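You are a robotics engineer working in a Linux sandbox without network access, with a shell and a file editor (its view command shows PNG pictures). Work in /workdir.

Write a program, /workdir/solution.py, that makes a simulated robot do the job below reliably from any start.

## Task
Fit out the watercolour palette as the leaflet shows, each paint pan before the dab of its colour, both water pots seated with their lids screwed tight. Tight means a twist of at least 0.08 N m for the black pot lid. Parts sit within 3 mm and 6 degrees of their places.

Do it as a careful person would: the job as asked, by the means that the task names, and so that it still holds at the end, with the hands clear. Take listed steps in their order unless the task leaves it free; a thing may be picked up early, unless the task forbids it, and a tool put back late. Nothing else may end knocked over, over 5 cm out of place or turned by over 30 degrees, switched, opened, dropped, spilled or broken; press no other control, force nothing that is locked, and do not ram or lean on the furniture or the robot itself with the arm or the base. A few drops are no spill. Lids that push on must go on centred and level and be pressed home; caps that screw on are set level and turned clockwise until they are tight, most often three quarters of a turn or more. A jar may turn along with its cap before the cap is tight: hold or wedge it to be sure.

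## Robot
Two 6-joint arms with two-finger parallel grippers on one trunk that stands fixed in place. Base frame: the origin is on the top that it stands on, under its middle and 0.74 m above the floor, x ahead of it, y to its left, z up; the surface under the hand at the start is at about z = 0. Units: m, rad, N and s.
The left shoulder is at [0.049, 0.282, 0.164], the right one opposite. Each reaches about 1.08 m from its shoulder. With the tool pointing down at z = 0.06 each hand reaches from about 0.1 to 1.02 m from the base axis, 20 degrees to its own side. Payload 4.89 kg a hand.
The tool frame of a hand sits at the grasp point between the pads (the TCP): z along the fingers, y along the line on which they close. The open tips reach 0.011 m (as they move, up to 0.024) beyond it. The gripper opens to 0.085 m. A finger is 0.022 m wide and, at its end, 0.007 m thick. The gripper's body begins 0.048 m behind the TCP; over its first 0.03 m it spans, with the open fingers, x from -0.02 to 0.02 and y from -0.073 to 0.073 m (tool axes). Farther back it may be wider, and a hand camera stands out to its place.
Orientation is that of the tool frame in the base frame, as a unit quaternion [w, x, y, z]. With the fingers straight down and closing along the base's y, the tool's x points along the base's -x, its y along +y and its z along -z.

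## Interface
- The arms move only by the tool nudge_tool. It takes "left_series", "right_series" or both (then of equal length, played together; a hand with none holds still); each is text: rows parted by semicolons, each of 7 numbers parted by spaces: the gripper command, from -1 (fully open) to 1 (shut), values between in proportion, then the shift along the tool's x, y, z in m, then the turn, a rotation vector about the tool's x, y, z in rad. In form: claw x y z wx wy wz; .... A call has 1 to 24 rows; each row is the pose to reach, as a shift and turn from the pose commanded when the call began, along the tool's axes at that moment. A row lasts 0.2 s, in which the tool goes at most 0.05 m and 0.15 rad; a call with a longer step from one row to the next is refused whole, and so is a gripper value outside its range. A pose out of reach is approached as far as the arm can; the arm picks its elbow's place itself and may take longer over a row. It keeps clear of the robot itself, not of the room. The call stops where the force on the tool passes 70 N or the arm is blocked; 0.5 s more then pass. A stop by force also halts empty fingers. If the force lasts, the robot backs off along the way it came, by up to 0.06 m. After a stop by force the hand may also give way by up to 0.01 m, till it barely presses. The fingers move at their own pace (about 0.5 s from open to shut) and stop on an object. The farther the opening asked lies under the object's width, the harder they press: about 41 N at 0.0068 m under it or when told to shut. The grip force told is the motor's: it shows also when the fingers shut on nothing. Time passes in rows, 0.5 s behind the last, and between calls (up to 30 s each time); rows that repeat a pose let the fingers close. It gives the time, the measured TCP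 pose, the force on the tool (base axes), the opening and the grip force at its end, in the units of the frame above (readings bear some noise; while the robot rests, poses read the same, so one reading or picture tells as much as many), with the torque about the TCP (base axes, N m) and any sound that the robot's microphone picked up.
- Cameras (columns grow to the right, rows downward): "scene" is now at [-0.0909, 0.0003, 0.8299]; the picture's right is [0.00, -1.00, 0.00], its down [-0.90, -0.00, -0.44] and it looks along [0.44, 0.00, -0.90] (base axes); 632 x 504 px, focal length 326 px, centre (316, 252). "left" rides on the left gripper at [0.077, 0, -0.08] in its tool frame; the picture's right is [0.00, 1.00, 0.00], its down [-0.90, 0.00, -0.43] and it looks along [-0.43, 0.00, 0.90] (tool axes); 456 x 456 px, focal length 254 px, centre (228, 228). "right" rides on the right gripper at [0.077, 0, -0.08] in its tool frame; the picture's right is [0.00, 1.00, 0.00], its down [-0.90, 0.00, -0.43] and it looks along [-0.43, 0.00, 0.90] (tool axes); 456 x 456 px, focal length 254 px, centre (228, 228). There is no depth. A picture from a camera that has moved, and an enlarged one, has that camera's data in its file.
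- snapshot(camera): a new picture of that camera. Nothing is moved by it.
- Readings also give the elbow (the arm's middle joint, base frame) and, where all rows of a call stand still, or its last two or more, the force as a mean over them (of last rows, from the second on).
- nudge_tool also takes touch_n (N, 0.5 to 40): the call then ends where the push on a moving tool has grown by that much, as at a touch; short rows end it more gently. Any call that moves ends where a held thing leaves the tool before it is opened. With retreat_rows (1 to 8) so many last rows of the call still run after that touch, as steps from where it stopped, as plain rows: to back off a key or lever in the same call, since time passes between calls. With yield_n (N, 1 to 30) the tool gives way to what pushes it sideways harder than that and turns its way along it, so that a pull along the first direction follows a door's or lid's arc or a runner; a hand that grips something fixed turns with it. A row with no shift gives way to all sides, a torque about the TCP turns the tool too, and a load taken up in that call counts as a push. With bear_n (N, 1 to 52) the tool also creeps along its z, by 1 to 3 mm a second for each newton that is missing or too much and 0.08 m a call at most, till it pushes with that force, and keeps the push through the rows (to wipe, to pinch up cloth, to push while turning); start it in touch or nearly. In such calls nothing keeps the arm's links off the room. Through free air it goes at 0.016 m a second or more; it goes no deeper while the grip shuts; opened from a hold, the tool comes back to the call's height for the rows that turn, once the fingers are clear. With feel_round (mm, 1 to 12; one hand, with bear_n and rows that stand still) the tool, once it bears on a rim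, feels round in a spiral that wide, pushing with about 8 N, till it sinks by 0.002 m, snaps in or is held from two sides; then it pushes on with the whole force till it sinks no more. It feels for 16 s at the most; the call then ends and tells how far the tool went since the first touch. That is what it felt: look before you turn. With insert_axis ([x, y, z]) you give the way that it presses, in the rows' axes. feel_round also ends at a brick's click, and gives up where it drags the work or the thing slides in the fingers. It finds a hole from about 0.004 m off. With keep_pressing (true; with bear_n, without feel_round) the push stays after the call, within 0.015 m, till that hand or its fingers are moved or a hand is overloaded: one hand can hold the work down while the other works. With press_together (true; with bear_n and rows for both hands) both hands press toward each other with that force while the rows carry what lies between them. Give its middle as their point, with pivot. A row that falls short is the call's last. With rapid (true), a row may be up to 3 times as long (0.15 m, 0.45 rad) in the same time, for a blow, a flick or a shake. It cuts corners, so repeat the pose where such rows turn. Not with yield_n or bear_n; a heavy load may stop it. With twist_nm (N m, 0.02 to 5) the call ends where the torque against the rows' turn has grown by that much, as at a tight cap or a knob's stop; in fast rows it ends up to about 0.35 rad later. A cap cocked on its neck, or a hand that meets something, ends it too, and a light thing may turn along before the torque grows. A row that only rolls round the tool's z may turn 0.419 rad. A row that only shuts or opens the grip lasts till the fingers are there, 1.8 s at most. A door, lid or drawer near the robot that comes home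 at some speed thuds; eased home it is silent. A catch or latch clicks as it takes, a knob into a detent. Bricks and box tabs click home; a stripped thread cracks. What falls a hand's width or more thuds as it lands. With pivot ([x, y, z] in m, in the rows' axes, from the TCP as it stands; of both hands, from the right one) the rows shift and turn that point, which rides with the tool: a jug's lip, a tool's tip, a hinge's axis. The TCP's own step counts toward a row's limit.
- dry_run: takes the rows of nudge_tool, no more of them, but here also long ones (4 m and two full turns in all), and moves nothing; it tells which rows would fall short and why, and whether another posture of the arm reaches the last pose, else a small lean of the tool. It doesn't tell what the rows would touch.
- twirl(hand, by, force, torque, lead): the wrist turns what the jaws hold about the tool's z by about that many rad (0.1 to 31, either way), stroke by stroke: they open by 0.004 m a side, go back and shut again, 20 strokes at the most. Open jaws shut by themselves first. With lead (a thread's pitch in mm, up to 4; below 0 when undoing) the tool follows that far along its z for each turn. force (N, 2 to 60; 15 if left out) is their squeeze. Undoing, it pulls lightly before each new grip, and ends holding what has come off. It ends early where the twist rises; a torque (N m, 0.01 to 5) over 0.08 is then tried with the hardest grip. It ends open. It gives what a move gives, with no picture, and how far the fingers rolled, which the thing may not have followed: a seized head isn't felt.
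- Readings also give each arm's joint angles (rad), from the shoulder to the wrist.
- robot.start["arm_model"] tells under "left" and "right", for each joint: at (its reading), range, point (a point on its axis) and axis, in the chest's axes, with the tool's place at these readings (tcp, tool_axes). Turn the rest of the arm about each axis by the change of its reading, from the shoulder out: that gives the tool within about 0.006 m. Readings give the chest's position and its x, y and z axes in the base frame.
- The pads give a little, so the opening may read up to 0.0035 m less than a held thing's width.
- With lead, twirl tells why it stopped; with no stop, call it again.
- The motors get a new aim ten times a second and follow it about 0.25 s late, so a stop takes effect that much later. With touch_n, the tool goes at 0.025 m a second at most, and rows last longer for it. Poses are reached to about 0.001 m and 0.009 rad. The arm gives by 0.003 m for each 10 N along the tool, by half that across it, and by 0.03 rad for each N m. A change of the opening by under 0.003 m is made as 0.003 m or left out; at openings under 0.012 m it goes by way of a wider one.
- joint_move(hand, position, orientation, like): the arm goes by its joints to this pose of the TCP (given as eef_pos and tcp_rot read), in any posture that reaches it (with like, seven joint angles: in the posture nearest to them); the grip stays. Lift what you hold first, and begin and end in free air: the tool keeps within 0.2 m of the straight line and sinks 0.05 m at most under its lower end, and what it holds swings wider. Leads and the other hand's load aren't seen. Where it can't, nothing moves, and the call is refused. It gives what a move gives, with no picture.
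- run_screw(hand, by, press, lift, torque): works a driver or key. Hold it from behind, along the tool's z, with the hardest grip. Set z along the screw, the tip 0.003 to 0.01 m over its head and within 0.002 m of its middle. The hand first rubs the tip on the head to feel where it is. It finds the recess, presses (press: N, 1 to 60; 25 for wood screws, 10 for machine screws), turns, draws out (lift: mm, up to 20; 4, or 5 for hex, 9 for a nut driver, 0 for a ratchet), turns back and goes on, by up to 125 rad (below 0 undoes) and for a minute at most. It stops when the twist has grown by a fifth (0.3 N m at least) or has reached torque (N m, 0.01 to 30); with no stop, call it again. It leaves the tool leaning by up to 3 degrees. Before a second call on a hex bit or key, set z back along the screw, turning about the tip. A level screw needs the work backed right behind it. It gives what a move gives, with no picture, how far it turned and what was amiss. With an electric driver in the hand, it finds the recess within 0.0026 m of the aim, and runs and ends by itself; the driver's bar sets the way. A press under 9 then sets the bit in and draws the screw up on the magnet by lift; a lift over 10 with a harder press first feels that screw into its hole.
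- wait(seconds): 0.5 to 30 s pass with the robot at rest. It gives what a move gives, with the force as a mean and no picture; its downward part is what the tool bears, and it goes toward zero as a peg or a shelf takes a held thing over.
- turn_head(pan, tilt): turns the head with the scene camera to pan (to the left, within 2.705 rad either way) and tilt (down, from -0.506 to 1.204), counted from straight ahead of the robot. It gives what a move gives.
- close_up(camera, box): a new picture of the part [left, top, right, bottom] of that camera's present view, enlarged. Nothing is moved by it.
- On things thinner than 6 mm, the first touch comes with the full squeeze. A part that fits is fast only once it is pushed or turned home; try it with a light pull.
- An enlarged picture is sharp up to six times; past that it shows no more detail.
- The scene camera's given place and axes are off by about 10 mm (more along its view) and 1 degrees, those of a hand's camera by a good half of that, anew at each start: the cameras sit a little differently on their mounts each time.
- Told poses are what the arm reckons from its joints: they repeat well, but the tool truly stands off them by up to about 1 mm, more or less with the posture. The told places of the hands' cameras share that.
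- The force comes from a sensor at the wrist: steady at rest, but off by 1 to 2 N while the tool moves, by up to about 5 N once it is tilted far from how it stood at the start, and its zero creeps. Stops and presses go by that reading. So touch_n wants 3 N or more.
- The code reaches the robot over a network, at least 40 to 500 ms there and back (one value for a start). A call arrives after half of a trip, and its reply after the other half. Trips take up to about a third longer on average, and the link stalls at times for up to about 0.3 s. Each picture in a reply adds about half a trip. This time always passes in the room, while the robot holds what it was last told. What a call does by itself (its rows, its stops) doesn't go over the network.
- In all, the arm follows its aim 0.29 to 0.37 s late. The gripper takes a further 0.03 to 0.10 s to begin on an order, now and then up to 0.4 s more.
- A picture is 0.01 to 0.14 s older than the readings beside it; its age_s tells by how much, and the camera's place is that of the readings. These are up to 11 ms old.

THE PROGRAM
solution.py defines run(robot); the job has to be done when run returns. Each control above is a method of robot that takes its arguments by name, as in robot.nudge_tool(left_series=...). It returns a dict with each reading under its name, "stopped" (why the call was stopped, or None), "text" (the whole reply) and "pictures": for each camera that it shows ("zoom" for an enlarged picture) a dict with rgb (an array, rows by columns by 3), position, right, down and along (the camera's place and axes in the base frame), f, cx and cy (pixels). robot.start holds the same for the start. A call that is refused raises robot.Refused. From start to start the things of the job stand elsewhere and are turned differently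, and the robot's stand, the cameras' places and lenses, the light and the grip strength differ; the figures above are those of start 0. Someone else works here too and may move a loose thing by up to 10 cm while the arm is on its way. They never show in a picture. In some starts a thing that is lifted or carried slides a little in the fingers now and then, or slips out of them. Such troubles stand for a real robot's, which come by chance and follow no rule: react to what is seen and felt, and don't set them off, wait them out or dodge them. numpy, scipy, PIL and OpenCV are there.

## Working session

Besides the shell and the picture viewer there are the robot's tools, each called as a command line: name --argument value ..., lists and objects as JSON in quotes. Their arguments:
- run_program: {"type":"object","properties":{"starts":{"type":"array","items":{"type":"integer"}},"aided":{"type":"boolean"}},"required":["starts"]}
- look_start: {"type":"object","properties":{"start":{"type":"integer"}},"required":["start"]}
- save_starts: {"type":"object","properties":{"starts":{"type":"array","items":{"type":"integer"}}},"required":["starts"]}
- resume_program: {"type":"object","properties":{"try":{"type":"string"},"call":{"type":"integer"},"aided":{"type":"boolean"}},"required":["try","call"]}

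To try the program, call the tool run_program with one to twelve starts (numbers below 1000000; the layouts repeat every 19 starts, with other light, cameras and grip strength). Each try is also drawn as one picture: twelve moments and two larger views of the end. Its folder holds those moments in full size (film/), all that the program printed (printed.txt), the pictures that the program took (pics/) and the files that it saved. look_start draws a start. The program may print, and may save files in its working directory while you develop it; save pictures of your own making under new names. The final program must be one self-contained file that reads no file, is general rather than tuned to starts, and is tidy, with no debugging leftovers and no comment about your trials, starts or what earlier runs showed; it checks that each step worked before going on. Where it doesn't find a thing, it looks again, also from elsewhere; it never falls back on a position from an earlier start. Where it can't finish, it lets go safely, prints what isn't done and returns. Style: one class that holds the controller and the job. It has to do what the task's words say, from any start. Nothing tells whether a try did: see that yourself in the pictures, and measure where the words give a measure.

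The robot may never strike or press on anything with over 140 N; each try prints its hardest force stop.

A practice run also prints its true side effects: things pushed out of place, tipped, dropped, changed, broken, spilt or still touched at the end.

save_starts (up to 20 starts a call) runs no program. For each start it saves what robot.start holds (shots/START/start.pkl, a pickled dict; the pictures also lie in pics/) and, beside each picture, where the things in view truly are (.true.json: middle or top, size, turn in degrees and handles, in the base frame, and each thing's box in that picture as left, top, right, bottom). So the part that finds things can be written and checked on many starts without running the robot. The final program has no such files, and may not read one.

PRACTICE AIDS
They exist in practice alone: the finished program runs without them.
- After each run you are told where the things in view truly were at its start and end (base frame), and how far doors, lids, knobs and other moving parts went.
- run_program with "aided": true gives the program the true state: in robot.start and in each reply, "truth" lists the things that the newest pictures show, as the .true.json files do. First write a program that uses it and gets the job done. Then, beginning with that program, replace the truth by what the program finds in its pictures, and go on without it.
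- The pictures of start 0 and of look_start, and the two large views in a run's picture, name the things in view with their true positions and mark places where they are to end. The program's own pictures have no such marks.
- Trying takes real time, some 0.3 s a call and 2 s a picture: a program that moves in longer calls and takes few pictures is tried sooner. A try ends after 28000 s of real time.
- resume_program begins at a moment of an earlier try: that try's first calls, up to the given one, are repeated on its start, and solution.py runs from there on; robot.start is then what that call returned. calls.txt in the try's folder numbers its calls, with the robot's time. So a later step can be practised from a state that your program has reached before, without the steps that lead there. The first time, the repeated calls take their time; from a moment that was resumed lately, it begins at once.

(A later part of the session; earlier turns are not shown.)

View /tmp/v.png

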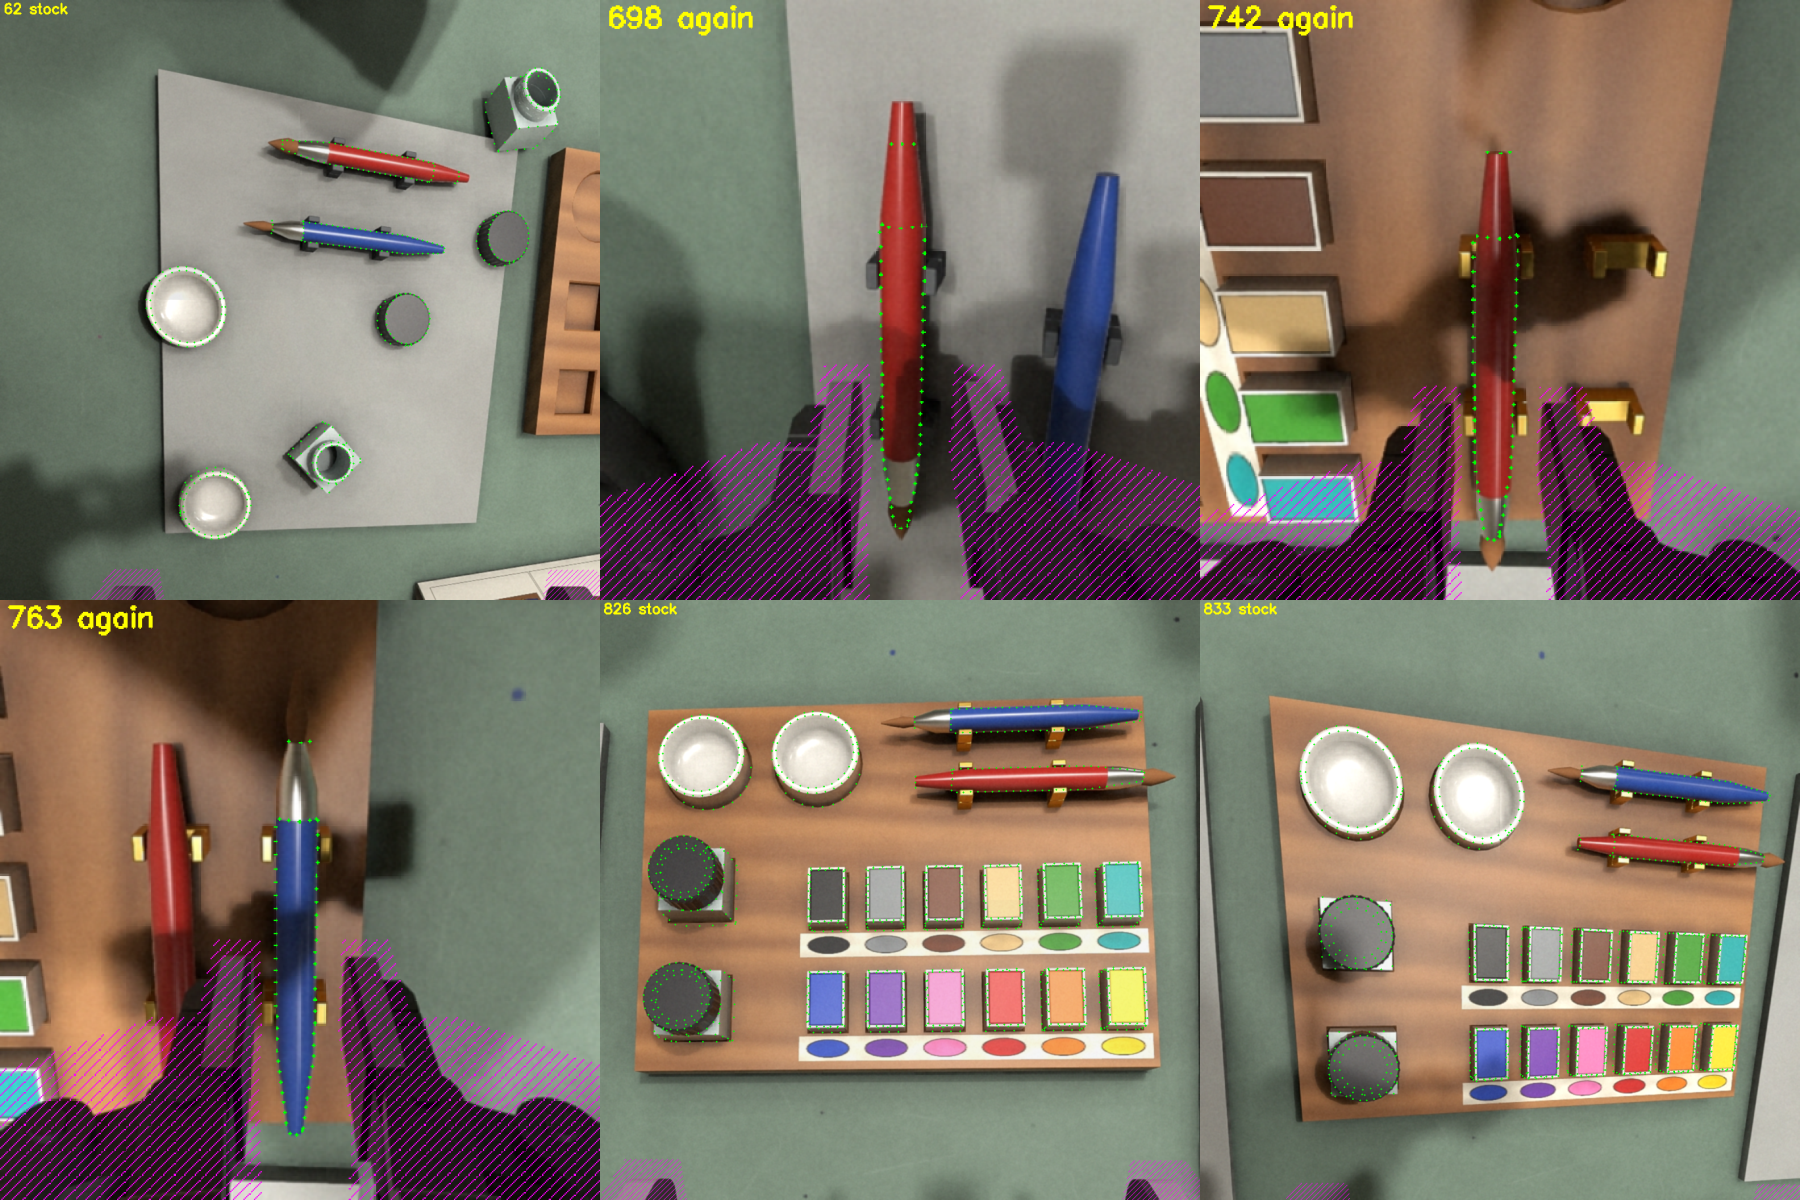

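```bash
cd /workdir; wc -l src/*.py; cat src/00_head.py src/10_vision.py
```

```text
  265 src/00_head.py
  199 src/10_vision.py
  261 src/20_motion.py
  160 src/30_setup.py
  170 src/40_detect.py
  121 src/45_stock.py
  180 src/50_plan.py
  274 src/60_handle.py
   96 src/70_job.py
 1726 total
"""Fits out the watercolour palette: paint pans, water pots, lids, brushes and dishes.

Every part is found by fitting an edge model of it to the pictures. Grasps and
paths are planned against a height map of what has been found.
"""
import itertools
from functools import partial
from types import SimpleNamespace

import cv2
import numpy as np
from scipy.optimize import least_squares, linear_sum_assignment
from scipy.spatial.transform import Rotation

X, Y, Z = np.eye(3)
NONE = np.zeros(3)
DOWN = np.diag([-1.0, 1.0, -1.0])
TURNED_OVER = np.diag([-1.0, 1.0, -1.0, 1.0])
SIDE = {"left": 1, "right": -1}
OTHER = {"left": "right", "right": "left"}

# The robot.
ARM_BASE = np.array([0.06, 0.42, 0.164])
UPPER_ARM, FOREARM, WRIST_OFFSET, WRIST_LINK, HAND_LENGTH = 0.425, 0.392, 0.134, 0.1, 0.242
ELBOW_LIMIT, ROLL_LIMIT = 2.80, 2.88
FULL_OPENING = 0.085
ROW_SHIFT, ROW_TURN, MAX_ROWS = 0.047, 0.143, 24
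ROBOT_FEET = [(0.06, 0.42, 0.08, 0.1), (0.06, -0.42, 0.08, 0.1), (-0.01, 0, 0.06, 0.9)]  # x, y, radius, top
MAST = [((0, 0, 0), (-0.09, 0, 0.8), 0.02), ((-0.01, 0, 0), (-0.01, 0, 0.035), 0.045)]  # two ends and a radius
SELF_MARGIN, WALL_MARGIN = 0.035, 0.012
PARKING = {"left": np.array([0.50, 0.40, 0.40]), "right": np.array([0.55, -0.30, 0.42])}
ROOMY_SPOTS = np.array([[0.38, 0.28, 0], [0.42, 0.02, 0]])  # toward which the left hand makes its detours

# The furnishings. The palette's frame lies in the middle of its top face. Walls rise at the table's far and right edges.
TABLE_SIZE, WALL_SIDES = (0.850, 1.238), (X, -Y)
TABLE_SPOTS = [np.array([x, y, 0]) for x in (0.22, 0.48) for y in (0.5, 0.2, -0.2, -0.5)]
PALETTE_SIZE, PALETTE_TOP = (0.296, 0.220), 0.020
MAT_SIZE, MAT_TOP = (0.300, 0.260), 0.009
LEAFLET_WIDTH, LEAFLET_SLOPE, LEAFLET_LEAN = 0.420, 0.297, 0.55
PAN_PITCH = 0.033
PAN_PLACES = [(-0.128 + PAN_PITCH * column, 0.072 - 0.060 * row) for row in range(2) for column in range(6)]
DAB_OFFSET = 0.026
STRIP_SIZE, STRIP_PLACES = (0.198, 0.014), [(-0.0455, y + DAB_OFFSET, 0) for _, y in PAN_PLACES[::6]]
POT_PLACES = [(0.112, 0.074), (0.112, 0.004)]
DISH_PLACES = [(0.044, -0.072), (0.110, -0.072)]
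BRUSH_PLACES = {"red": (-0.068, -0.052), "blue": (-0.068, -0.088)}
REST_OFFSET, REST_FLOOR, REST_TOP = 0.026, 0.008, 0.016

# The parts: their boxes, and how deep they sit in their places.
SIZE = {
    "pan": np.array([0.021, 0.032, 0.015]),
    "pot": np.array([0.036, 0.036, 0.038]),
    "lid": np.array([0.037, 0.037, 0.015]),
    "dish": np.array([0.050, 0.050, 0.018]),
    "brush": np.array([0.145, 0.012, 0.012]),
}
STOCK = {"pan": 12, "pot": 2, "lid": 2, "dish": 2, "brush": 2}
SEAT_DEPTH = {"pan": 0.005, "pot": 0.009, "dish": 0.004, "brush": -REST_FLOOR}
SEAT_SHIFT, SEAT_SLIDE, SEAT_TURN, SEAT_TILT = 0.0023, 0.0017, np.radians(4.5), np.radians(2.8)
POCKETED = ("pan", "pot", "dish")
POT_BODY = 0.026
TALLEST_PART = 0.047

# The lids' thread. The twist is what a lid is tightened to, with a margin over the 0.08 N m asked.
THREAD_PITCH, THREAD_TRAVEL, TIGHT_TWIST = 0.003, 0.0048, 0.13
STROKE, STROKE_ROW, LAST_STEP, LAST_STEPS = 2.4, 0.12, 0.04, 15

# Handling. A grip's depth is how far the finger tips reach past the part's middle.
GRIP_DEPTHS = {"pan": (0.005, 0.0025, 0.0007, -0.001, -0.0025, -0.004), "pot": (0.008, 0.005, 0.002, -0.001, -0.004),
               "lid": (0.0035, 0.0015, -0.001, -0.0035), "dish": (0.003, 0.001, -0.001, -0.004), "brush": (0.009, 0.0065, 0.004, 0.002)}
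RIM_HEIGHT = {"pan": 0.0022, "pot": 0.003, "lid": 0.0025, "dish": 0.0008}  # a part that bears this high has missed its pocket
SEATING_PUSH = 8
GRIP_PLAY, SQUEEZE, HOVER = 0.009, 0.012, 0.045
MOST_TRIES, ROUNDS = 16, 3

# The leeway of a fit for a thing that stands level: shifts in m, then turns in rad.
LEVEL = (1, 1, 1e-5, 1e-5, 1e-5, 1)

# The height map.
MAP_CORNER, MAP_CELL, MAP_SHAPE = np.array([-0.2, -0.9]), 0.002, (600, 1000)


def unit(vector):
    return vector / np.maximum(np.linalg.norm(vector, axis=-1, keepdims=True), 1e-12)


def turn(vector):
    return Rotation.from_rotvec(vector).as_matrix()


def turn_vector(matrix):
    return Rotation.from_matrix(matrix).as_rotvec()


def wrap(angle):
    return (angle + np.pi) % (2 * np.pi) - np.pi


def angle_between(first, second):
    return np.arccos(np.clip(np.dot(first, second), -1, 1))


def swing(start, end):
    """The shortest rotation vector that takes one unit vector to another."""
    return unit(np.cross(start, end)) * angle_between(start, end)


def frame(position, rotation=np.eye(3)):
    pose = np.eye(4)
    pose[:3, :3], pose[:3, 3] = rotation, position
    return pose


def inverse(pose):
    return frame(-pose[:3, :3].T @ pose[:3, 3], pose[:3, :3].T)


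def shifted(pose, shift):
    return frame(pose[:3, 3] + shift, pose[:3, :3])


def carry(pose, points):
    return np.asarray(points) @ pose[:3, :3].T + pose[:3, 3]


def gap(pose, other):
    """The distance and the angle between two poses."""
    return np.linalg.norm((pose - other)[:3, 3]), np.linalg.norm(turn_vector(pose[:3, :3].T @ other[:3, :3]))


def rod_distances(points, starts, spans):
    """For each of many cases, the distances from some points to some straight lines between two ends."""
    lengths = (spans ** 2).sum(2)[:, None] + 1e-9
    along = points @ spans.transpose(0, 2, 1) - (starts * spans).sum(2)[:, None]
    direct = (points ** 2).sum(2)[..., None] - 2 * points @ starts.transpose(0, 2, 1) + (starts ** 2).sum(2)[:, None]
    share = np.clip(along / lengths, 0, 1)
    return np.sqrt(np.maximum(direct - share * (2 * along - share * lengths), 0))


def grid(*axes):
    return np.stack(np.meshgrid(*axes, indexing="ij"), -1).reshape(-1, len(axes))


def span(half, step):
    """Evenly spaced values from -half to half."""
    return np.linspace(-half, half, 2 * int(round(half / step)) + 1)


def sample(image, pixels):
    """Bilinear samples of an image at a two-dimensional array of pixels; zero outside it."""
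    return cv2.remap(image, np.ascontiguousarray(pixels, np.float32), None, cv2.INTER_LINEAR)


# An edge model is an array with one row for each point on an edge: its place, the
# edge's direction, the normals of the two faces that meet there, the direction of its
# brighter side where that is known, and a radius. With a radius, the point lies on the
# axis of something round and stands for its outline.

def edge_line(start, end, step, face=NONE, other_face=NONE, bright=NONE):
    start, end = np.array(start, float), np.array(end, float)
    count = max(2, round(np.linalg.norm(end - start) / step))
    points = start + np.outer((np.arange(count) + 0.5) / count, end - start)
    return np.c_[points, np.tile(np.r_[unit(end - start), face, other_face, bright, 0], (count, 1))]


def edge_rectangle(middle, size, step, face=Z, wall=0, bright=0):
    """A level rectangle. Wall and bright count outward; a wall of 0 is a flat mark."""
    edges = []
    for out, along in ((X, Y), (-X, Y), (Y, X), (-Y, X)):
        centre, half = np.array(middle) + out * np.r_[size, 0] / 2, along * np.r_[size, 0] / 2
        edges.append(edge_line(centre - half, centre + half, step, face, wall * out if wall else face, bright * out))
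    return np.vstack(edges)


def edge_oval(middle, radii, count, face=Z, wall=0, bright=0):
    angles = (np.arange(count) + 0.5) * 2 * np.pi / count
    radii = np.r_[np.broadcast_to(radii, 2), 0]
    out = np.c_[np.cos(angles), np.sin(angles), np.zeros(count)]
    faces = np.tile(face, (count, 1))
    return np.c_[middle + out * radii, unit(np.cross(Z, out) * radii), faces,
                 wall * out if wall else faces, bright * out, np.zeros(count)]


def edge_box(size, bottom, top, step):
    edges = [edge_rectangle(top * Z, size, step, Z, 1, -1), edge_rectangle(bottom * Z, size, step, -Z, 1)]
    for x, y in grid([-1, 1], [-1, 1]):
        corner = np.array([x * size[0], y * size[1], 0]) / 2
        edges.append(edge_line(corner + bottom * Z, corner + top * Z, step, x * X, y * Y))
    return np.vstack(edges)


def edge_round(heights, radii, step):
    """The two outlines of a shape that is round about z."""
    edges = np.vstack([edge_line(heights[0] * Z, heights[-1] * Z, step), edge_line(heights[-1] * Z, heights[0] * Z, step)])
    edges[:, 15] = np.interp(edges[:, 2], heights, radii)
    return edges


def posed(model, pose):
    edges = model.copy()
    edges[:, :15] = (model[:, :15].reshape(-1, 3) @ pose[:3, :3].T).reshape(-1, 15)
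    edges[:, :3] += pose[:3, 3]
    return edges


def edge_models():
    palette = [edge_rectangle(NONE, PALETTE_SIZE, 0.006, Z, 1)]
    palette += [edge_rectangle(place, STRIP_SIZE, 0.005, bright=-1) for place in STRIP_PLACES]
    dabs = [edge_oval((x, y + DAB_OFFSET, 0), (0.01233, 0.0053), 14, bright=1) for x, y in PAN_PLACES]
    pockets = [edge_rectangle((x, y, 0), (0.0237, 0.0347), 0.006, bright=1) for x, y in PAN_PLACES]
    pockets += [edge_rectangle((x, y, 0), (0.039, 0.039), 0.004, bright=1) for x, y in POT_PLACES]
    pockets += [edge_oval((x, y, 0), 0.0264, 40, bright=1) for x, y in DISH_PLACES]
    sheet = edge_rectangle(LEAFLET_SLOPE / 2 * X, (LEAFLET_SLOPE, LEAFLET_WIDTH), 0.008)

    pan = [edge_box(SIZE["pan"][:2], -0.0075, 0.0075, 0.0025),
           edge_rectangle(0.0075 * Z, SIZE["pan"][:2] - 0.002, 0.002, bright=1)]
    pot = [edge_box(SIZE["pot"][:2], -0.019, POT_BODY - 0.019, 0.004), edge_round((0.011, 0.019), (0.015, 0.015), 0.003),
           edge_oval(0.019 * Z, 0.015, 36, bright=-1), edge_oval(0.019 * Z, 0.0124, 36, bright=1)]
    dish = [edge_oval(0.0083 * Z, 0.0249, 60, Z, 1, -1), edge_oval(0.009 * Z, 0.0223, 60, bright=1),
            edge_oval(-0.007 * Z, 0.025, 50, -Z, 1), edge_round((-0.007, 0.008), (0.025, 0.025), 0.003)]
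    lid = [edge_oval(0.0079 * Z, 0.0178, 60, Z, 1), edge_oval(-0.0069 * Z, 0.0186, 44, -Z, 1),
           edge_oval(-0.0073 * Z, 0.0154, 30, -Z), edge_round((-0.0075, 0.0065), (0.0189, 0.0189), 0.003)]
    brush = [edge_round((-0.0725, -0.0425, 0.034), (0.0025, 0.006, 0.006), 0.002),
             edge_oval(0.034 * Z, 0.006, 24, NONE, 1), edge_oval(0.0545 * Z, 0.004, 16, NONE, 1),
             edge_oval(-0.0725 * Z, 0.0025, 12, NONE, 1)]
    return {
        "board": np.vstack(palette),
        "palette": np.vstack(palette + dabs),
        "pockets": np.vstack(palette + dabs + pockets),
        "mat": edge_rectangle(NONE, MAT_SIZE, 0.008, Z, 1, -1),
        "table": edge_rectangle(NONE, TABLE_SIZE, 0.02),
        "leaflet": posed(sheet, frame(0.005 * Z, turn((LEAFLET_LEAN - np.pi / 2) * Y))),
        "pan": np.vstack(pan),
        "pot": np.vstack(pot),
        "dish": np.vstack(dish),
        "lid": np.vstack(lid),
        "brush": posed(np.vstack(brush), frame(NONE, turn(np.pi / 2 * Y))),
    }


class PaletteJob:
    """The controller of both arms and the job that it does with them."""

    def __init__(self, robot):
        self.robot = robot
        self.reading = dict(robot.start)
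        self.models = edge_models()
        self.aim = {hand: self.measured(hand) for hand in SIDE}
        self.opening = {hand: FULL_OPENING for hand in SIDE}
        self.mount = {hand: inverse(self.told_camera(robot.start["pictures"][hand])) @ self.aim[hand] for hand in SIDE}
        self.correction = {camera: np.eye(4) for camera in ("left", "right", "scene")}
        self.palette = self.leaflet = None
        self.mats = {}
        self.walls = []
        self.cradles = []
        self.parts = []
        self.slots = []
        self.stock = dict(STOCK)
        self.load = None
        self.failures = []
        self.phantoms = []
        self.surveyed = []
        self.parked = {hand: True for hand in SIDE}
        self.grips = {kind: self.possible_grips(kind) for kind in SIZE}

    # ----------------------------------------------------------------- pictures

    @staticmethod
    def told_camera(picture):
        axes = np.array([picture["right"], picture["down"], picture["along"]]).T
        return frame(picture["position"], Rotation.from_matrix(axes).as_matrix())

    @staticmethod
    def project(view, points):
        local = (points - view.pose[:3, 3]) @ view.pose[:3, :3]
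        return local[..., :2] / np.maximum(local[..., 2:], 1e-3) * view.focal + view.centre

    @staticmethod
    def joined(images, axis):
        """Joins images, evening out their exposures."""
        gains = [1.0]
        for before, after in zip(images, images[1:]):
            gains.append(gains[-1] * np.median((before.take(-1, axis) + 1) / (after.take(0, axis) + 1)))
        return np.concatenate([image * np.float32(gain / np.mean(gains)) for image, gain in zip(images, gains)], axis)

    def make_view(self, camera, pictures):
        """One view from rows of pictures that adjoin each other."""
        first = pictures[0][0]
        rows = [self.joined([picture["rgb"].astype(np.float32) for picture in row], 1) for row in pictures]
        rgb = self.joined(rows, 0)
        told = self.told_camera(first)
        view = SimpleNamespace(
            camera=camera, told=told, pose=told @ self.correction[camera], focal=first["f"],
            centre=np.array([first["cx"], first["cy"]]) - 0.5, fields={},
            image=cv2.GaussianBlur(rgb, (0, 0), 0.7), clear=np.ones(rgb.shape[:2], np.float32))
        if camera != "scene":
            view.tool = told @ self.mount[camera]
            view.opening = self.reading[f"{camera}_gripper_width"]
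        return view

    def photo(self, camera, points=None, tiles=1):
        """A picture of the whole view, or an enlarged one (tiles by tiles) of the given points."""
        if points is None:
            reply = self.robot.snapshot(camera=camera)
            return self.make_view(camera, [[reply["pictures"][camera]]])
        whole = self.robot.start["pictures"][camera]
        told = self.told_camera(whole) if camera == "scene" else self.aim[camera] @ inverse(self.mount[camera])
        if camera == "scene":
            told = self.head_camera
        lens = SimpleNamespace(pose=told @ self.correction[camera], focal=whole["f"], centre=(whole["cx"], whole["cy"]))
        full = np.array(whole["rgb"].shape[1::-1])
        pixels = np.clip(self.project(lens, points), 0, full)
        share = np.clip((np.ptp(pixels, axis=0) / full).max() / tiles, 1 / 6, 1 / tiles)
        size = (full * share).astype(int)
        corner = np.clip((pixels.min(0) + pixels.max(0) - size * tiles) / 2, 0, full - size * tiles).astype(int)
        boxes = [[np.r_[corner + size * (i, j), corner + size * (i + 1, j + 1)].tolist() for i in range(tiles)] for j in range(tiles)]
        return self.make_view(camera, [[self.robot.close_up(camera=camera, box=box)["pictures"]["zoom"] for box in row] for row in boxes])

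    def hide(self, view, points):
        """Marks the outline of a solid that stands in the way as not to be looked at."""
        hull = cv2.convexHull(np.clip(self.project(view, points), -2e4, 2e4).astype(np.int32))
        cv2.fillConvexPoly(view.clear, hull, 0)

    def hide_fingers(self, view):
        half, tip = view.opening / 2, self.tip_length(view.opening)
        for side in (-1, 1):
            pad = grid([-0.012, 0.012], [half - 0.001, half + 0.009], [tip + 0.001, tip - 0.035])
            links = np.vstack([grid([-0.015, 0.015], [half - 0.001, half + 0.016], [tip - 0.03]),
                               grid([-0.02, 0.02], [half - 0.003, half + 0.036], [tip - 0.05]),
                               grid([-0.02, 0.02], [0.008, 0.075], [-0.06])])
            for solid in (pad, links):
                self.hide(view, carry(view.tool, solid * (1, side, 1)))
        self.hide(view, carry(view.tool, grid([-0.022, 0.022], [-0.07, 0.07], [-0.046, -0.07])))
        return view

    # -------------------------------------------------------------- edge models

    def edges_in_sight(self, view, edges):
        """The edges that face the camera, with their pixels and their directions in the picture."""
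        rays = unit(view.pose[:3, 3] - edges[:, :3])
        facing = np.maximum((rays * edges[:, 6:9]).sum(1), (rays * edges[:, 9:12]).sum(1))
        endwise = np.abs((rays * edges[:, 3:6]).sum(1))
        keep = ((facing > 0.12) | (edges[:, 15] > 0)) & (endwise < 0.97)
        edges = edges[keep]
        edges[:, :3] += unit(np.cross(edges[:, 3:6], rays[keep])) * edges[:, 15:]
        pixels = self.project(view, edges[:, :3])
        return edges, pixels, unit(self.project(view, edges[:, :3] + 1e-3 * edges[:, 3:6]) - pixels)

    def match(self, view, model, pose, reach):
        """Looks across each model edge for the picture's edge within reach.

        Returns the model's points, the normals of the planes through the camera and
        the edges found, and how distinct these edges are, from 0 to 1.
        """
        edges, pixels, along = self.edges_in_sight(view, posed(model, pose))
        if len(edges):
            seen = sample(view.clear, pixels[None])[0] > 0.99
            edges, pixels, along = edges[seen], pixels[seen], along[seen]
        if not len(edges):
            return np.zeros((0, 3)), np.zeros((0, 3)), np.zeros(0)
        across = np.c_[-along[:, 1], along[:, 0]]
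        scale = view.focal / np.linalg.norm(edges[:, :3] - view.pose[:3, 3], axis=1)
        radius = np.maximum(reach * scale, 1.0)
        offsets = span(np.ceil(radius.max()) + 2, 0.5)
        ruler = pixels[:, None] + across[:, None] * offsets[:, None]
        sideways = (along * np.clip(0.0004 * scale, 0.8, 3)[:, None])[:, None]
        profile = sum(sample(view.image, ruler + k * sideways) for k in (-1, 0, 1)) / 3
        usable = sample(view.clear, ruler) > 0.99
        change = profile[:, 4:] - profile[:, :-4]
        steepness = np.linalg.norm(change, axis=2)
        contrast = steepness / (profile[:, 2:-2].mean(2) + 25) * (usable[:, 4:] & usable[:, :-4])

        brighter = np.sign(((self.project(view, edges[:, :3] + 1e-3 * edges[:, 12:15]) - pixels) * across).sum(1).round(6))
        brighter[edges[:, 8] < 0.5] = 0
        contrast[brighter[:, None] * change.sum(2) < 0] = 0

        offsets, contrast = offsets[3:-3], contrast[:, 1:-1]
        peak = (steepness[:, 1:-1] >= steepness[:, :-2]) & (steepness[:, 1:-1] > steepness[:, 2:])
        nearness = np.exp(-(offsets / radius[:, None]) ** 2) * (np.abs(offsets) <= radius[:, None] + 0.25)
        distinct = peak * contrast ** 2 / (contrast ** 2 + 0.07 ** 2)
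        rows, best = np.arange(len(edges)), (distinct * contrast ** 0.25 * nearness).argmax(1)
        before, at, after = (steepness[rows, best + k] for k in range(3))
        found = offsets[best] + np.clip(0.25 * (before - after) / np.minimum(before - 2 * at + after, -1e-6), -0.25, 0.25)
        rays = np.c_[(pixels + across * found[:, None] - view.centre) / view.focal, np.ones(len(edges))]
        planes = unit(np.cross(rays, np.c_[along, np.zeros(len(edges))])) @ view.pose[:3, :3].T
        return edges[:, :3], planes, distinct[rows, best] * (nearness[rows, best] > 0)

    def fit(self, model, pose, views, reaches, leeway, axes=np.eye(3)):
        """Draws a model onto the edges in the views.

        Leeway tells how far it may be expected to shift along and turn about the axes.
        """
        start, stiffness = pose, (0.0005 / np.array(leeway, float)) ** 2
        for reach in reaches:
            matches = [self.match(view, model, pose, reach) for view in views]
            points, planes, weights = (np.concatenate(part) for part in zip(*matches))
            levels = np.concatenate([found[1] @ view.pose[:3, 3] for view, found in zip(views, matches)])
            local = carry(inverse(pose), points)
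            for _ in range(3):
                arms = local @ pose[:3, :3].T
                misses = ((arms + pose[:3, 3]) * planes).sum(1) - levels
                slopes = np.c_[planes @ axes, np.cross(arms, planes) @ axes]
                weighted = slopes.T * weights / (1 + (misses / (0.35 * reach)) ** 2)
                strayed = np.r_[(pose[:3, 3] - start[:3, 3]) @ axes, turn_vector(pose[:3, :3] @ start[:3, :3].T) @ axes]
                step = -np.linalg.solve(weighted @ slopes + np.diag(stiffness), weighted @ misses + stiffness * strayed)
                pose = frame(pose[:3, 3] + axes @ step[:3], turn(axes @ step[3:]) @ pose[:3, :3])
        return pose

    def support(self, model, pose, views, reach=0.0006):
        """For each model point in sight, how well the pictures bear it out, from 0 to 1."""
        return np.concatenate([self.match(view, model, pose, reach)[2] for view in views])

    def agreement(self, model, pose, views, reach=0.0006):
        support = self.support(model, pose, views, reach)
        return support.sum() / max(len(support), 25)

    @staticmethod
    def edge_field(view, blur):
        """The edges of a picture as vectors at twice their angle, spread by some pixels."""
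        blur = round(2 * blur + 0.5) / 2
        if blur not in view.fields:
            level = view.image.mean(2, keepdims=True) + 25
            dx, dy = (cv2.Sobel(view.image, -1, k, 1 - k, scale=0.25) / level for k in (1, 0))
            xx, yy, xy = (dx * dx).sum(2), (dy * dy).sum(2), (dx * dy).sum(2)
            field = np.dstack([xx - yy, 2 * xy]) * (view.clear / (xx + yy + 0.12 ** 2))[..., None]
            view.fields[blur] = cv2.GaussianBlur(field, (0, 0), blur)
        return view.fields[blur]

    def search(self, model, poses, shifts, views, blur):
        """Tries a model at each of the poses with each of the shifts.

        Returns the poses with their best shifts, the best of them first.
        """
        found = []
        for pose in poses:
            edges, total, count = posed(model, pose), np.zeros(len(shifts)), 1
            for view in views:
                seen, _, along = self.edges_in_sight(view, edges)
                if len(seen):
                    field = self.edge_field(view, blur * view.focal / np.linalg.norm(pose[:3, 3] - view.pose[:3, 3]))
                    axes = view.pose[:3, :3].astype(np.float32)
                    local = (shifts.astype(np.float32) @ axes)[:, None] + (seen[:, :3] - view.pose[:3, 3]).astype(np.float32) @ axes
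                    pixels = local[..., :2] * (view.focal / local[..., 2:]) + view.centre.astype(np.float32)
                    wanted = np.c_[along[:, 1] ** 2 - along[:, 0] ** 2, -2 * along[:, 0] * along[:, 1]]
                    total += sample(field, pixels).reshape(len(shifts), -1) @ wanted.ravel().astype(np.float32)
                    count += len(seen)
            found.append((total.max() / np.sqrt(count), shifted(pose, shifts[total.argmax()])))
        return [pose for _, pose in sorted(found, key=lambda entry: -entry[0])]

    def find_flat(self, name, middle, extent, yaws, views):
        """Where a thing may stand level on the table within an extent around the middle: poses with their scores, the best first."""
        model, guesses = self.models[name], [frame(middle, turn(yaw * Z)) for yaw in yaws]
        shifts = grid(span(0.024, 0.008), span(0.024, 0.008), [0])
        rough = [self.search(model[::3], guesses, block + shifts, views, 0.005)[0]
                 for block in grid(span(extent[0], 0.05), span(extent[1], 0.05), [0])]
        poses = [self.fit(model, pose, views, (0.012, 0.008, 0.005, 0.003), LEVEL) for pose in rough]
        return sorted(((pose, self.agreement(model, pose, views, 0.002)) for pose in poses), key=lambda entry: -entry[1])

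    def without(self, views, parts):
        """Copies of the views in which the parts are hidden."""
        views = [SimpleNamespace(**{**vars(view), "clear": view.clear.copy(), "fields": {}}) for view in views]
        for view, part in itertools.product(views, parts):
            self.hide(view, carry(part.pose, self.outline(part.kind) * (1 + 0.003 / SIZE[part.kind])))
        return views
```

```bash
cd /workdir; cat src/40_detect.py
```

```text
    # ------------------------------------------------------------ finding the parts

    def over_palette(self, points):
        return (np.abs(carry(inverse(self.palette), points)[..., :2]) < np.array(PALETTE_SIZE) / 2).all(-1)

    def showing(self, kind, pose):
        """A part's model but for the edges that are sunk in the palette."""
        points = carry(pose, self.models[kind][:, :3])
        return self.models[kind][(points[:, 2] > PALETTE_TOP - 0.002) | ~self.over_palette(points)]

    @staticmethod
    def aligned(kind, pose, reference):
        """Among the poses of a part that look the same, the one that is turned least from the reference."""
        if kind in ("pan", "pot"):
            spins = [pose @ frame(NONE, turn(quarters * np.pi / 2 * Z)) for quarters in range(0, 4, 2 if kind == "pan" else 1)]
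            return min(spins, key=lambda spin: gap(spin, reference)[1])
        axis = 0 if kind == "brush" else 2
        return frame(pose[:3, 3], turn(swing(reference[:3, axis], pose[:3, axis])) @ reference[:3, :3])

    def near(self, kind, pose, place, leeway=1.0):
        """Whether a part at a pose counts as sitting in a place. Nothing guides a brush lengthwise, so it is held to less."""
        distance, angle = gap(self.aligned(kind, pose, place), place)
        tilt = angle_between(pose[:3, 2], Z) if kind in POCKETED else 0
        slide = abs((pose - place)[:3, 3] @ place[:3, 0]) if kind == "brush" else 0
        return max(distance / SEAT_SHIFT, slide / SEAT_SLIDE, angle / SEAT_TURN, tilt / SEAT_TILT) < leeway

    def busy_spots(self, views, middle, radius):
        """The places around a point where the views show edges that run more ways than one."""
        xs, ys = middle[0] + span(radius, 0.002), middle[1] + span(radius, 0.002)
        points = grid(xs, ys, [0.02]).reshape(len(xs), len(ys), 3)
        total, seen = 0, 0
        for view in views:
            scale = view.focal / np.linalg.norm(middle - view.pose[:3, 3])
            field = self.edge_field(view, 0.0002 * scale)
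            field = np.dstack([field, np.maximum(np.linalg.norm(field, axis=2) - 0.1, 0)])
            pixels = self.project(view, points)
            field = cv2.GaussianBlur(sample(cv2.GaussianBlur(field, (0, 0), 0.001 * scale), pixels), (0, 0), 6)
            clear = sample(view.clear, pixels)
            total, seen = total + clear * (field[..., 2] - 0.6 * np.linalg.norm(field[..., :2], axis=2)), seen + clear
        bustle = total / np.maximum(seen, 1)
        peaks = (bustle == cv2.dilate(bustle, np.ones((7, 7)))) & (bustle > 0.015)
        return points[peaks][np.argsort(-bustle[peaks])] * (1, 1, 0)

    @staticmethod
    def attitudes(kind, upright):
        """Rotations that a part may be found in: upright, or else leaning, on its side or overturned."""
        def spins(degrees, step):
            return [turn(angle * Z) for angle in np.radians(np.arange(0, degrees, step))]

        if kind == "brush":
            return spins(360, 5) if upright else [spin @ turn(tilt * Y) for spin in spins(360, 6) for tilt in (-0.15, 0.15)]
        own = {"pan": spins(180, 15), "pot": spins(90, 15), "lid": [np.eye(3), turn(np.pi * X)], "dish": [np.eye(3)]}[kind]
        if upright:
            return own
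        leaning = [turn(0.42 * spin[:, 0]) @ other for spin in spins(360, 45) for other in own]
        lying = [spin @ turn(np.pi / 2 * axis) for spin in spins(360, 15) for axis in ((X, Y) if kind == "pan" else (X,))]
        return leaning + lying + [turn(np.pi * X) @ other for other in own]

    def colour_at(self, view, points, normal):
        """The median colour of points on a face, or None where the view doesn't show it."""
        pixels = self.project(view, points)[None]
        seen = sample(view.clear, pixels)[0] > 0.99
        if seen.sum() < 0.3 * len(points) or unit(view.pose[:3, 3] - points.mean(0)) @ normal < 0.2:
            return None
        return np.median(sample(view.image, pixels)[0][seen], axis=0) + 2

    def tint(self, views, pose, paint, white):
        """A paint's colour against the white beside it, from the view with the least sheen."""
        pairs = [[self.colour_at(view, carry(pose, points), pose[:3, 2]) for points in (paint, white)] for view in views]
        tints = [colour / reference for colour, reference in pairs if colour is not None and reference is not None]
        return min(tints, key=np.sum, default=None)

    def pan_tint(self, pose, views):
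        rim = edge_rectangle(0.0075 * Z, SIZE["pan"][:2] - 0.001, 0.002)[:, :3]
        return self.tint(views, pose, grid(span(0.006, 0.002), span(0.01, 0.002), [0.007]), rim)

    def paint_side_up(self, pose, views):
        """A pan's pose or that pose turned over, whichever has its top where the paint is."""
        both = [pose, pose @ TURNED_OVER]
        tints = [self.pan_tint(pose, views) for pose in both]
        return both[np.argmin([0.85 if tint is None else tint.min() for tint in tints])]

    def hue(self, pose, views):
        """The shares of red, green and blue in the middle of a part, and its brightness against its surroundings."""
        colours, shades = [], []
        for view in views:
            ray = unit(view.pose[:3, 3] - pose[:3, 3])
            colour = self.colour_at(view, carry(pose, grid(span(0.012, 0.002), span(0.002, 0.002), span(0.002, 0.002))), ray)
            around = self.colour_at(view, pose[:3, 3] + edge_oval(NONE, 0.035, 24)[:, :3], ray)
            if colour is not None and around is not None:
                colours.append(colour / colour.sum())
                shades.append(colour.sum() / around.sum())
        return (np.mean(colours, axis=0), min(shades)) if colours else (np.full(3, np.nan), np.nan)

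    def judged(self, kind, pose, views):
        """A sighting: how much speaks for a part at a pose, and its colour where that matters."""
        support = self.support(self.showing(kind, pose), pose, views, 0.0008)
        (red, green, blue), shade = self.hue(pose, views)
        tint = self.pan_tint(pose, views) if kind == "pan" else None
        plausible = {"pan": tint is None or tint.min() < 0.85,
                     "brush": max(red, blue) > 0.42 and green < 0.33 and min(red, blue) < 0.27,
                     "pot": max(red, green, blue) < 0.41,
                     "dish": max(red, green, blue) < 0.43 and shade > 0.75,
                     "lid": max(red, green, blue) < 0.43 and shade < 0.85}[kind]
        likelihood = 0.85 if kind not in ("pan", "brush") and pose[2, 2] < -0.5 else 1
        agreement = support.sum() / max(len(support), 25)
        return SimpleNamespace(
            kind=kind, pose=pose, plausible=plausible, agreement=agreement, sure=agreement > 0.8, doubts=0,
            evidence=likelihood * (support - 0.45).sum() / len(self.models[kind]) / len(views),
            tints=[tint] if tint is not None and plausible and pose[2, 2] > 0.7 else [],
            colour=("red" if red > blue else "blue") if kind == "brush" else None)

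    def best_guess(self, kind, spot, upright, views, ground):
        """The best sighting of a part that rests near a spot."""
        model, outline, reach = self.models[kind], self.outline(kind), 0.036 if kind == "brush" else 0.018
        cells = self.cells(spot + grid(span(0.024, 0.006), span(0.024, 0.006), [0]))
        levels = [level for level in (0, MAT_TOP, PALETTE_TOP) if np.isclose(ground[cells[:, 0], cells[:, 1]], level, atol=0.002).any()]
        if kind == "brush":
            levels += [level + REST_FLOOR for level in levels]
        shifts = grid(span(reach, 0.003), span(reach, 0.003), levels or [0])
        poses = [frame(spot - (outline @ rotation[2]).min() * Z, rotation) for rotation in self.attitudes(kind, upright)]
        poses = self.search(model[::2], poses, shifts, views, 0.0012)[:2 if upright else 6]
        if kind == "brush":
            poses += [poses[0] @ frame(way * X, turn(np.pi * Z)) for way in (-0.038, -0.02, -0.008)]
        leeway = [0.005, 0.005, 0.002, 0.1, 0.1, 0.2]
        poses = [self.fit(model, pose, views, (0.003, 0.002), leeway) for pose in poses]
        if kind == "pan":
            poses = [self.paint_side_up(pose, views) for pose in poses]
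        poses = [self.fit(self.showing(kind, pose), pose, views, (0.0015, 0.001), leeway) for pose in poses]
        if kind == "brush":
            poses = [self.aligned(kind, pose, self.levelled(pose, 0)) for pose in poses]
        return max((self.judged(kind, pose, views) for pose in poses), key=lambda sighting: (sighting.plausible, sighting.evidence))

    @staticmethod
    def distance_to(part, point):
        """How far a point lies from a part's core, seen from above."""
        core = max(SIZE[part.kind][0] - SIZE[part.kind][1], 0) / 2
        offset = (point - part.pose[:3, 3]) * (1, 1, 0)
        return np.linalg.norm((offset - part.pose[:3, 0] * np.clip(offset @ part.pose[:3, 0], -core, core))[:2])

    def overlap(self, first, second):
        room = 0.4 * (SIZE[first.kind][:2].min() + SIZE[second.kind][:2].min())
        return min(self.distance_to(first, second.pose[:3, 3]), self.distance_to(second, first.pose[:3, 3])) < room

    def find_parts(self, views, middle, radius, wanted):
        """Sightings of parts around a point, but for the known ones. Wanted counts them by kind."""
        ground, known, found, doubtful = self.height_map([]), self.parts, [], []

        def missing():
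            return [kind for kind, count in wanted.items() if sum(part.kind == kind for part in found) < count]

        def accept(sighting):
            if sighting.kind in missing() and not any(self.overlap(sighting, part) for part in known + found):
                found.append(sighting)

        for upright, tries in ((True, 40), (False, 24)):
            rest = self.without(views, known + found)
            for spot, kind in itertools.product(self.busy_spots(rest, middle, radius)[:tries], wanted):
                if kind in missing() and all(self.distance_to(part, spot) > 0.5 * SIZE[part.kind][1] for part in known + found):
                    sighting = self.best_guess(kind, spot, upright, rest, ground)
                    if not sighting.plausible or self.headroom(ground, sighting.pose, 0.6 * self.filling(kind))[0] < -0.009:
                        continue
                    if sighting.sure and sighting.evidence > (0.22 if upright else 0.16):
                        accept(sighting)
                    elif sighting.evidence > 0.11 and all(gap(sighting.pose, pose)[0] > 0.005 for pose in self.phantoms):
                        doubtful.append(sighting)
        for sighting in sorted(doubtful, key=lambda sighting: -sighting.evidence):
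            accept(sighting)
        return found
```

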